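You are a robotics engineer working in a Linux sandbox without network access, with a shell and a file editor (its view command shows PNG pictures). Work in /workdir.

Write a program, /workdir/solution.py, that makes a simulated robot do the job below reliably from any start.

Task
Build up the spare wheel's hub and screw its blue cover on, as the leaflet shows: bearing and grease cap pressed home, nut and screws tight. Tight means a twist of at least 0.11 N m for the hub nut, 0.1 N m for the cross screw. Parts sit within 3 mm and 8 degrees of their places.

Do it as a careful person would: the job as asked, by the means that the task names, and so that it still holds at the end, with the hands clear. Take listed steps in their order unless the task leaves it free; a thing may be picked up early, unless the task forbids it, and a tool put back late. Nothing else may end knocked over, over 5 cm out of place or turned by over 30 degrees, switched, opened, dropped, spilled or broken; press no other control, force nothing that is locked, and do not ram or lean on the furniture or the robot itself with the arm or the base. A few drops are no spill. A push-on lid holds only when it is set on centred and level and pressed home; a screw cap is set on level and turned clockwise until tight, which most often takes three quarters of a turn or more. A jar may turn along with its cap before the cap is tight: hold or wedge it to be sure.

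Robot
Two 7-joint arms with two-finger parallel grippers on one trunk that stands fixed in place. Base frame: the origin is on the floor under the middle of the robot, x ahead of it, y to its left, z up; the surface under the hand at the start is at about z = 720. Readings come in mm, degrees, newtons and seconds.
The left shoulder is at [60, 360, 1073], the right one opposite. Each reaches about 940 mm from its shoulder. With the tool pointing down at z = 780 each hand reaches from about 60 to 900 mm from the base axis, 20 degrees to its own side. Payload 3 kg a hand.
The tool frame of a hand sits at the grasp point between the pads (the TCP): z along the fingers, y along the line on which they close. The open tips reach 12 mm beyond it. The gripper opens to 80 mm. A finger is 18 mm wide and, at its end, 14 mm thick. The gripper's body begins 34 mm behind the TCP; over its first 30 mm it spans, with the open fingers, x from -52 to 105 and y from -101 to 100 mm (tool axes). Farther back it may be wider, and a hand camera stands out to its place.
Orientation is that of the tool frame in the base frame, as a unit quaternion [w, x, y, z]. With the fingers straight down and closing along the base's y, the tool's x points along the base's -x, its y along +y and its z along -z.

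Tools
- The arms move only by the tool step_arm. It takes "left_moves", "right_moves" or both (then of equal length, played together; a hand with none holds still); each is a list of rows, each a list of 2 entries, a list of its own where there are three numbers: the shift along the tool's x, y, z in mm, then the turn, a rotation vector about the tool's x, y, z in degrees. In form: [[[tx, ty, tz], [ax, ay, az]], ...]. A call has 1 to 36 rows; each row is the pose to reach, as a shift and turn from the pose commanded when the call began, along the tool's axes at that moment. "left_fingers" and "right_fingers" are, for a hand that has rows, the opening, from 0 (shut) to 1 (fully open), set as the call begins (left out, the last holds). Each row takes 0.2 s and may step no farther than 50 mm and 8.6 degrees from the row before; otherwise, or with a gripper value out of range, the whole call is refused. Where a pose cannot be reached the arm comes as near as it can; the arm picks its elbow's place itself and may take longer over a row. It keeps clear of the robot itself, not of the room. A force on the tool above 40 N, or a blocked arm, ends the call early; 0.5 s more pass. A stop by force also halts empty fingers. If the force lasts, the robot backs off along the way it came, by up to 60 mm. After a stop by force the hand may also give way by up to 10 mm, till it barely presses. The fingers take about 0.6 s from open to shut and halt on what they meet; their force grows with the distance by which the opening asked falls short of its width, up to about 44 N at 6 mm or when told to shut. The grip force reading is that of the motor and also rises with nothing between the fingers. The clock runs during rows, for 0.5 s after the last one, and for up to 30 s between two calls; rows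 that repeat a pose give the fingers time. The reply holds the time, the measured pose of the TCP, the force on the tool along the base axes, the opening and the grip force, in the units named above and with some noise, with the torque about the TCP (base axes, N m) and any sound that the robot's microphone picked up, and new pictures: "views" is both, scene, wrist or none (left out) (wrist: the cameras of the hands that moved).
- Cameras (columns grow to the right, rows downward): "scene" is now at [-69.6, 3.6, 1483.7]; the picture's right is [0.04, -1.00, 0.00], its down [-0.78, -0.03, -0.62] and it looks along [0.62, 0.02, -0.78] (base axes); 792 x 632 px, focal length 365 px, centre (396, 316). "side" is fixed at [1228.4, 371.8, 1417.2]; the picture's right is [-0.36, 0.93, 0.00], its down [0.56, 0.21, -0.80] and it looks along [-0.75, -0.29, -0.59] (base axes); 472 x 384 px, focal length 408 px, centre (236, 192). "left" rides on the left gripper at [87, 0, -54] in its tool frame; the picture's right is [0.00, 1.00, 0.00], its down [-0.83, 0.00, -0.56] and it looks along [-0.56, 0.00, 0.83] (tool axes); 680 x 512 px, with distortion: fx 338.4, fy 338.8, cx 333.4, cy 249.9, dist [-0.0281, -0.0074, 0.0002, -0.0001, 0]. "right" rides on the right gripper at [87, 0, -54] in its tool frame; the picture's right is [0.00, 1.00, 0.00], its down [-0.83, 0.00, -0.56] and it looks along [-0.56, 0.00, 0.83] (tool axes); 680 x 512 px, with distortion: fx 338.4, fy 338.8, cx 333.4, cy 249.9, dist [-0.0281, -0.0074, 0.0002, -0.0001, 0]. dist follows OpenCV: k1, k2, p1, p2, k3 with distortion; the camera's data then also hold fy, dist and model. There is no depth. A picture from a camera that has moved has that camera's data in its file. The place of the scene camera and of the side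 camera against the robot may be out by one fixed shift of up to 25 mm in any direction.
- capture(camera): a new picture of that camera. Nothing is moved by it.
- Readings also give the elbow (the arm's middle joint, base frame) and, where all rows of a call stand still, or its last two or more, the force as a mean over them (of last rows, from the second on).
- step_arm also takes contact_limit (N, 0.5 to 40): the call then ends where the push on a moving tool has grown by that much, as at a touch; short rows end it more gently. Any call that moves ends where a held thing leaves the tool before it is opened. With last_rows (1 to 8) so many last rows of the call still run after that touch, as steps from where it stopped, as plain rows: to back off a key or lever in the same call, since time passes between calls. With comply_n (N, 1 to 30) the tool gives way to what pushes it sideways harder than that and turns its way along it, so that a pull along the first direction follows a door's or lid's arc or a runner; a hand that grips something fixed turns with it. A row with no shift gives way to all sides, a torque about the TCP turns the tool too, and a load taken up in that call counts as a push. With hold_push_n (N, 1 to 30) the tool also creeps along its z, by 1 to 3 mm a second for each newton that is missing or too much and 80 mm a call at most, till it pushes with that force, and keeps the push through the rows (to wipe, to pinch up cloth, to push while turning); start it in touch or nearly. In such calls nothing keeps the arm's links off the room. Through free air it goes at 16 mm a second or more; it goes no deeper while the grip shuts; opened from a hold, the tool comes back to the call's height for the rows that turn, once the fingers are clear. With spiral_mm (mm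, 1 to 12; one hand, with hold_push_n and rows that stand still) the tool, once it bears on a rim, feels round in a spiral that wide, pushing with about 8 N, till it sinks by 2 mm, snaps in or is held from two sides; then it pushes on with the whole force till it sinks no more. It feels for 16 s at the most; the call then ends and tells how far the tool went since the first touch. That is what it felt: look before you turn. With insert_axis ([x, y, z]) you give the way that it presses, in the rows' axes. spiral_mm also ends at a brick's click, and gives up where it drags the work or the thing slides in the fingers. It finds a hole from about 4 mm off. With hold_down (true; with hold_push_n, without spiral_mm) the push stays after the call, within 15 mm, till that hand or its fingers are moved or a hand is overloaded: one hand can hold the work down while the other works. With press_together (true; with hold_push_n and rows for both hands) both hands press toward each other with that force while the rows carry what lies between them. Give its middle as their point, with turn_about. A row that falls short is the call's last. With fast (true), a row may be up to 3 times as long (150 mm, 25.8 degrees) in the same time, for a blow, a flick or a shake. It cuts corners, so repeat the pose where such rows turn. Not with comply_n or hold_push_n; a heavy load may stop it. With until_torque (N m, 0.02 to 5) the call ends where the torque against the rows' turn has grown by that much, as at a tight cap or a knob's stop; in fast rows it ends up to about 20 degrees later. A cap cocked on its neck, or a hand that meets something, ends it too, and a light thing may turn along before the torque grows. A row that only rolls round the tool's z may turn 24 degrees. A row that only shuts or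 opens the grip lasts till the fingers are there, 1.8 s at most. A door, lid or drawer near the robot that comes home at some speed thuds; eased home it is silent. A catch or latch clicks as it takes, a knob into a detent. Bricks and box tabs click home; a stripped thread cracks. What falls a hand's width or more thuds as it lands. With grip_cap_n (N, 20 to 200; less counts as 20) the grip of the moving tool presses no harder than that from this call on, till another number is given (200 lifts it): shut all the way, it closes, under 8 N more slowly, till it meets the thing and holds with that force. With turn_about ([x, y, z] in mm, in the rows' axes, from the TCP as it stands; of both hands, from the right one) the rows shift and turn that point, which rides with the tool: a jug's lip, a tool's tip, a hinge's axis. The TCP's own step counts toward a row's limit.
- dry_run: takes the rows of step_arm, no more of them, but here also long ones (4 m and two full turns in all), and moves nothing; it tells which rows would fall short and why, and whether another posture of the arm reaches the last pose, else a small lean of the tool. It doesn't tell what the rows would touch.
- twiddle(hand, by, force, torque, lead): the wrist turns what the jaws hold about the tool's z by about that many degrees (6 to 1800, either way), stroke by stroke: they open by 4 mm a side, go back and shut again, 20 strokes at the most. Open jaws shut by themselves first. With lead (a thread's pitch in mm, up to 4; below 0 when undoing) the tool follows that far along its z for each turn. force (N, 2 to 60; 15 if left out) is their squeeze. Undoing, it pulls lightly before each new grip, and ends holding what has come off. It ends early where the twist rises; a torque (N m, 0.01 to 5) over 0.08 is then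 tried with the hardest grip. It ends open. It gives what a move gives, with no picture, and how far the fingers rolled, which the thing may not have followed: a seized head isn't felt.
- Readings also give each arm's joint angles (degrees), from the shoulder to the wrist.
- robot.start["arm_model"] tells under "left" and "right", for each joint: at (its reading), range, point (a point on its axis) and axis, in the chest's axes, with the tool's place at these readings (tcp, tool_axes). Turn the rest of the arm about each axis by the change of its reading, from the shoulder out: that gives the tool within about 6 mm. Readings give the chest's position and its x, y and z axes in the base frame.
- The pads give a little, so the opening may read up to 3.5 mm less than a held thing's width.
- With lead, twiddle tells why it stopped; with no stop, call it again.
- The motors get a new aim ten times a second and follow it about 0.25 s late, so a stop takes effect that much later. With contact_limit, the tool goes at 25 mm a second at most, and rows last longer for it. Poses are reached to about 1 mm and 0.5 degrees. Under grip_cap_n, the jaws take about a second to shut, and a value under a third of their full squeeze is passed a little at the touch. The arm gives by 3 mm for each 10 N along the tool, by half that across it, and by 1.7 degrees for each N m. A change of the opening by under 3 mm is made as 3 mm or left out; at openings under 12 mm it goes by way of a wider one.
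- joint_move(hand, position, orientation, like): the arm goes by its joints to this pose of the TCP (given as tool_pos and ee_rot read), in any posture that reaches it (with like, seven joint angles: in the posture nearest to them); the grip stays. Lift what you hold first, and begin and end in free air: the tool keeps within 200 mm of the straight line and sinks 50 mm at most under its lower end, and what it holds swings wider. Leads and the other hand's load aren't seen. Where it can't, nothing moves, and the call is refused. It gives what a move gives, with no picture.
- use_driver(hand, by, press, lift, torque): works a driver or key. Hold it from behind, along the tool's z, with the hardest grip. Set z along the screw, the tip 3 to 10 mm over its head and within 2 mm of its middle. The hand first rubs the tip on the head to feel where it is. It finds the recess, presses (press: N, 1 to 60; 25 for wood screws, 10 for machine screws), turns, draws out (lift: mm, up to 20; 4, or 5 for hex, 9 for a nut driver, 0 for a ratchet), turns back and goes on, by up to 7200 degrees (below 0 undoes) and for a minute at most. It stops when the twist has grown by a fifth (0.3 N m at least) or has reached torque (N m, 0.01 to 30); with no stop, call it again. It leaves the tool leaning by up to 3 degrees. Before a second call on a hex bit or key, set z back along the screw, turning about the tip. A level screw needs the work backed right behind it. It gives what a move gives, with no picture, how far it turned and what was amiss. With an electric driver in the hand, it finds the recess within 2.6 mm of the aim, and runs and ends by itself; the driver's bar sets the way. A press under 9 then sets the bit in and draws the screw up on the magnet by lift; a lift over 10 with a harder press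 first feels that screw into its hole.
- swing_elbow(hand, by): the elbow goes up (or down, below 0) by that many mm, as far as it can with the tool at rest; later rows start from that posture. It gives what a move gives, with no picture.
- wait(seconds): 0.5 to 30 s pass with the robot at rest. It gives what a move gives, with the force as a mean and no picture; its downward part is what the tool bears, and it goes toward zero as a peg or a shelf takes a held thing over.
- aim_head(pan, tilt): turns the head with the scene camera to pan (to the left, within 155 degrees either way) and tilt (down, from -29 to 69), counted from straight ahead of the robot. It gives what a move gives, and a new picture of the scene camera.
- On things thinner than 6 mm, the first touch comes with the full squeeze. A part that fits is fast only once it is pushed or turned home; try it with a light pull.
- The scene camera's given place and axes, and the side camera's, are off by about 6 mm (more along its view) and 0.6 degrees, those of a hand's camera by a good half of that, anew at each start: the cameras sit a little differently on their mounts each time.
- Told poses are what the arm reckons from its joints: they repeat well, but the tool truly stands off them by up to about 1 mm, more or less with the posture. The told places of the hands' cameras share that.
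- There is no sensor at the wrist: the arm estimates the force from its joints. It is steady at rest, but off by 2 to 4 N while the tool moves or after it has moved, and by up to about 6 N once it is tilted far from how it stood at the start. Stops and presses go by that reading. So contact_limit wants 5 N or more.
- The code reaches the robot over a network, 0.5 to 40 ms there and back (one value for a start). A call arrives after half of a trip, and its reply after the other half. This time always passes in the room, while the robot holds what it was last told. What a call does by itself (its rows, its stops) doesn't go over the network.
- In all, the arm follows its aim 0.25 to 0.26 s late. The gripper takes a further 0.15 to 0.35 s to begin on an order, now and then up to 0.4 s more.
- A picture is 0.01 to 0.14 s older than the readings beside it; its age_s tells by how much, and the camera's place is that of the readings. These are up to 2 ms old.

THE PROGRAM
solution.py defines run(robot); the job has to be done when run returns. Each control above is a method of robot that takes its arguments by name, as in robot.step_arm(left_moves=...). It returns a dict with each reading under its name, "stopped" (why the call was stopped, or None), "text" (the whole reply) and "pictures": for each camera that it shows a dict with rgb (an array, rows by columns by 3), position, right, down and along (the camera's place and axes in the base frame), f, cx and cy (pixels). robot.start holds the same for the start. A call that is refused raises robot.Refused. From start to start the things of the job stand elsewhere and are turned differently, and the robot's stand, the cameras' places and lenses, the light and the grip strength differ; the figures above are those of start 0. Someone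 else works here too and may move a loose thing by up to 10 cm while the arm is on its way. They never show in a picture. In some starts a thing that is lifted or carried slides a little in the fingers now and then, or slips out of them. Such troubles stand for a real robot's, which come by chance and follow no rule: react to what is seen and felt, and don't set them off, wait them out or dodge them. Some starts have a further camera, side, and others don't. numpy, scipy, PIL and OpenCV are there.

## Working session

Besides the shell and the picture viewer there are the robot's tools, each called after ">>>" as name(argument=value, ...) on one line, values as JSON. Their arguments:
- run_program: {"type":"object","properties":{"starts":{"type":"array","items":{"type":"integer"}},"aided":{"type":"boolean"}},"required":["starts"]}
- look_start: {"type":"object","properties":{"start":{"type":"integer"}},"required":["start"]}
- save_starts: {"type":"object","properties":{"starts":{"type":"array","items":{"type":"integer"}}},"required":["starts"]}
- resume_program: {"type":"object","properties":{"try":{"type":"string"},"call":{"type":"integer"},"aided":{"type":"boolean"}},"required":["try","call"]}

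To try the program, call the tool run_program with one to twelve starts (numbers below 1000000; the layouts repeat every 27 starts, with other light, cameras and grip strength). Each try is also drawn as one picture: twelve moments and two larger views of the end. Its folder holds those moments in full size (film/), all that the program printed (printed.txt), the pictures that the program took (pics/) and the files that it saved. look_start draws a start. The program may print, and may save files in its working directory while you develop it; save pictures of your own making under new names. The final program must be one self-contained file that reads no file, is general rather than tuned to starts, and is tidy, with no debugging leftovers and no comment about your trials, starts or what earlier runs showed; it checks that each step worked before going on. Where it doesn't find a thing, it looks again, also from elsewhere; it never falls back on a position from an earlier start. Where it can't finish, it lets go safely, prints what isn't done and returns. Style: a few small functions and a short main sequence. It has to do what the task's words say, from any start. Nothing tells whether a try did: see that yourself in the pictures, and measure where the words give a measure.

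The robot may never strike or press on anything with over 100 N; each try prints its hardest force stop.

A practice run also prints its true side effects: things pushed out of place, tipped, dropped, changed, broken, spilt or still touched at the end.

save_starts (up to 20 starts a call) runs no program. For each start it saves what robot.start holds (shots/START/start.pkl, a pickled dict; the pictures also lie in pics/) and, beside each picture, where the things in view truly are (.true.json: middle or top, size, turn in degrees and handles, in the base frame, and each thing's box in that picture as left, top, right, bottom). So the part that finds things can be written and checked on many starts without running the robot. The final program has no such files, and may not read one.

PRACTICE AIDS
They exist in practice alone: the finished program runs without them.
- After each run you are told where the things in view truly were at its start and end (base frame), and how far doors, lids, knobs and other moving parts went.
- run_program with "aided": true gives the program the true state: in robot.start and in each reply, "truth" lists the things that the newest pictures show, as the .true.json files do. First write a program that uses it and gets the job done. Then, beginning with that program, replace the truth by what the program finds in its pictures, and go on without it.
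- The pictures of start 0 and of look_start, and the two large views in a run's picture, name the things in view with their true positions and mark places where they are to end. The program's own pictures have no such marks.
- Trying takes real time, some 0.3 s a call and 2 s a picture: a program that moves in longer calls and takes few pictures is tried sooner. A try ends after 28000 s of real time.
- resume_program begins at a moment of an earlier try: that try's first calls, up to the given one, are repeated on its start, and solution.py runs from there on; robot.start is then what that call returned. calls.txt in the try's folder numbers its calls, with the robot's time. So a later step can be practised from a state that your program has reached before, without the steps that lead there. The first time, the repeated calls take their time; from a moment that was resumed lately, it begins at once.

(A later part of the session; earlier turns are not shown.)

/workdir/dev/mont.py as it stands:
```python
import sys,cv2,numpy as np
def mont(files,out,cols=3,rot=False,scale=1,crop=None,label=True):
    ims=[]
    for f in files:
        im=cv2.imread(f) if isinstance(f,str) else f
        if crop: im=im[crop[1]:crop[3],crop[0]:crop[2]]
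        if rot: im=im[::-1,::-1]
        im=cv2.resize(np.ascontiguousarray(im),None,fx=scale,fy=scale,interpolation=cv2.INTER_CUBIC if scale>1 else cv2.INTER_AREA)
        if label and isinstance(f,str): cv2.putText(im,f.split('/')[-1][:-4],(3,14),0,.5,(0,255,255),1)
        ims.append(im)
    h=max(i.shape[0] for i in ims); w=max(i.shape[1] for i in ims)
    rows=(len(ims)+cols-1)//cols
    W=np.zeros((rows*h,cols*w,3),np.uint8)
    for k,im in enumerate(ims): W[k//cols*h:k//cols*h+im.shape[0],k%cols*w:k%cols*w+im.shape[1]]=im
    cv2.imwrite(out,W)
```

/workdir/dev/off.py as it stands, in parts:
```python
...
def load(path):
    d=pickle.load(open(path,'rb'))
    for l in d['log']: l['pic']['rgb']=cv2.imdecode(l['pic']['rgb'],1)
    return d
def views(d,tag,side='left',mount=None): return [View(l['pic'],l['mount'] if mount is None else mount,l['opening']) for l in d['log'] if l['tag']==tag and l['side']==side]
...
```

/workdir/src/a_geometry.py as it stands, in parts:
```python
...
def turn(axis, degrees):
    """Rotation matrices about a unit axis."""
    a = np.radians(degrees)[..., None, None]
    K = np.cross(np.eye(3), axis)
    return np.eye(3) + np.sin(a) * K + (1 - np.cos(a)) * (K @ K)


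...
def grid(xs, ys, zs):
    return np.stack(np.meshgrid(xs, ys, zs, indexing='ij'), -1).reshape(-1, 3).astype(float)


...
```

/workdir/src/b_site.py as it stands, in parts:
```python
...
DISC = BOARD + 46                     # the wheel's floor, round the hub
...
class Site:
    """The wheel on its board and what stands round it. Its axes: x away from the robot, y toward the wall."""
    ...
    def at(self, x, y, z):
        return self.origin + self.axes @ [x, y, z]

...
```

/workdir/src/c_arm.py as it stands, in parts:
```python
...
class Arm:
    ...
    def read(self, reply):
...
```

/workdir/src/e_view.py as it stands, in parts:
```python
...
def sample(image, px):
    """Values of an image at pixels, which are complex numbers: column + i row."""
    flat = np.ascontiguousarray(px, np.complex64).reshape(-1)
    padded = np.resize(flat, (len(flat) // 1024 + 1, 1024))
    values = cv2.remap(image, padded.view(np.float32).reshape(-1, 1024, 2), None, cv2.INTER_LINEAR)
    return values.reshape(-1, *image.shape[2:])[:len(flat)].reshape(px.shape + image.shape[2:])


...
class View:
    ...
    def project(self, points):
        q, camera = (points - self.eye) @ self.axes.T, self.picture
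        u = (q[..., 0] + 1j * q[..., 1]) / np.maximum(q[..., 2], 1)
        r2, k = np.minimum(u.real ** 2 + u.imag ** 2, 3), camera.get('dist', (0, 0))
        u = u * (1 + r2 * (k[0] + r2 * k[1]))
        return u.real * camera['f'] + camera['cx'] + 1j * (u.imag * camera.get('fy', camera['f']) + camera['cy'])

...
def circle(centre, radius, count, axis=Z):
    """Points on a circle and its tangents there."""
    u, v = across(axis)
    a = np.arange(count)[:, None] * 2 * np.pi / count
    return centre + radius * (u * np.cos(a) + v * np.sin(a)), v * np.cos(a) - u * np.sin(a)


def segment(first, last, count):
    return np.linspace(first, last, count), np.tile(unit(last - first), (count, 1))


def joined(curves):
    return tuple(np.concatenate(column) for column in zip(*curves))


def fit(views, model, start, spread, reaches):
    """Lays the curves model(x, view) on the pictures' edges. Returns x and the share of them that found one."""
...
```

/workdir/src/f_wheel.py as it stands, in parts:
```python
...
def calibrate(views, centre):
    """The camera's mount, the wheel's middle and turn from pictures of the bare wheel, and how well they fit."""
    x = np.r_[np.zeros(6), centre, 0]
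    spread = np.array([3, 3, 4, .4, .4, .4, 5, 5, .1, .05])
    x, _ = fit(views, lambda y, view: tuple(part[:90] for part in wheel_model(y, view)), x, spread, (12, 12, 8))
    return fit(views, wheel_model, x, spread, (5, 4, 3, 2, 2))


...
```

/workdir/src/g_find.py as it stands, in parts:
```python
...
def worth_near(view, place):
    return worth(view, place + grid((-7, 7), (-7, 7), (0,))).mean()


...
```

View /workdir/v/cover.png

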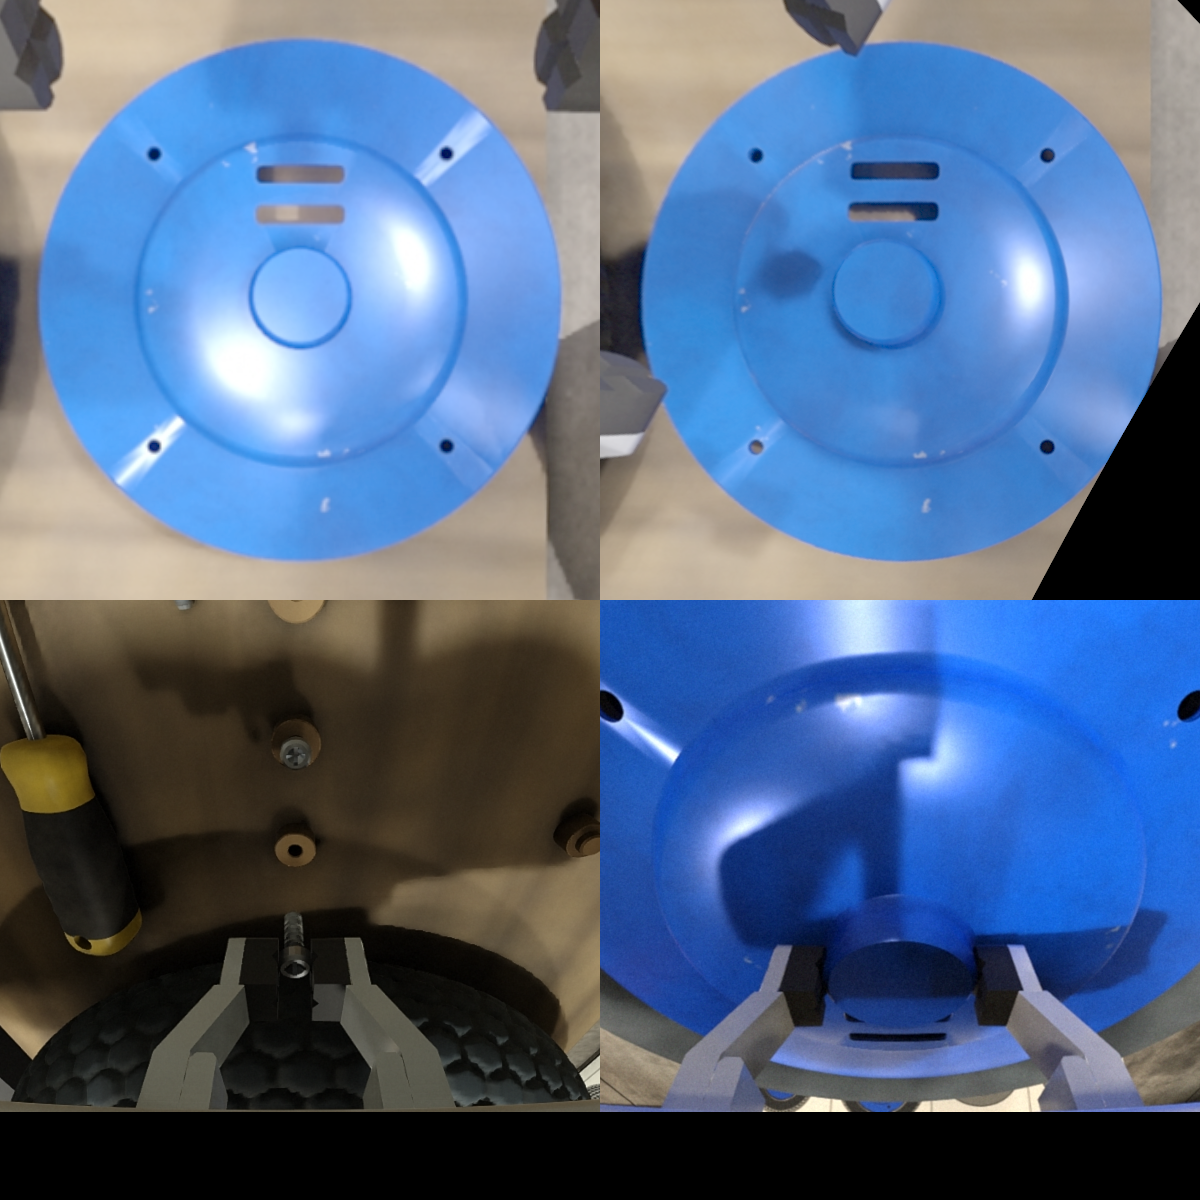

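```bash
cd /workdir; cat > dev/c2.py <<'E'
exec(open('/workdir/dev/off.py').read())
np.set_printoptions(precision=2)
for path in sorted(glob.glob('runs/036_start*/data.pkl'))[:7]:
    d=load(path); W=views(d,'wheel','right'); x,sh=calibrate(W,d['right'][0]+DISC*Z); V=views(d,'cover','right',x[:6]); S=Site(x[6:9],x[9]); c=S.at(15,-365,759)
    def model(y,view):
        o=c+y[:3]; R=turn(Z,y[3])
        cs=[circle(o+y[5]*Z,131+y[4],90)]+[circle(o+R@[73.5*a+y[6]*a,73.5*b+y[6]*b,0],3.3+y[7],12) for a in (1,-1) for b in (1,-1)]+[circle(o+(28+y[8])*Z,22.5+y[9],24)]
        for k,(xx,zz) in enumerate(((35.5,14.5),(43.5,14),(54,12.5),(62,11))): cs.append(segment(o+R@[xx+y[10+k],-15,zz+y[14+k]],o+R@[xx+y[10+k],15,zz+y[14+k]],8))
        return joined(cs)
    y,sh=fit(V,model,np.zeros(18),np.ones(18)*2,(6,5,4,3,2,2)); print(path[9:16],len(V),'%.2f'%sh,y)
E
python dev/c2.py
```

```text
start1/ 3 0.92 [-0.27  0.29 -1.41  0.05  0.84 -1.69 -0.06  0.14  0.08 -1.35  0.02  1.06  1.68  2.51 -0.46 -0.7  -0.24  0.12]
start14 3 0.90 [-0.29  0.01 -1.93  0.11  0.88 -1.6   0.04  0.06  0.03 -1.29  0.15  0.63  1.65  2.24 -0.12  0.1   0.21  0.55]
start17 3 0.86 [-0.51 -0.1  -1.62  0.09  0.74 -1.52  0.    0.02 -0.14 -1.26  0.05  1.03  1.59  2.5  -0.22 -0.72  0.1  -0.01]
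start18 3 0.92 [ 0.44 -0.27 -1.7  -0.01  0.99 -1.85 -0.06  0.12  0.06 -1.34 -0.02  0.58  1.32  1.84  0.02  0.24  0.43  1.03]
start19 3 0.94 [ 0.05 -0.26 -1.51 -0.01  1.05 -1.73  0.05  0.21  0.2  -1.37 -0.07  0.83  1.77  2.39 -0.21 -0.25 -0.37 -0.11]
start20 3 0.91 [-0.13 -0.05 -1.83  0.03  0.72 -1.38 -0.01  0.04  0.09 -1.24 -0.01  0.71  1.58  2.14  0.03 -0.2   0.16  0.44]
start21 3 0.91 [ 0.19 -0.1  -1.71 -0.03  0.95 -1.87 -0.02  0.1   0.05 -1.33 -0.32  0.73  1.57  2.22  0.34 -0.11  0.11  0.43]
```

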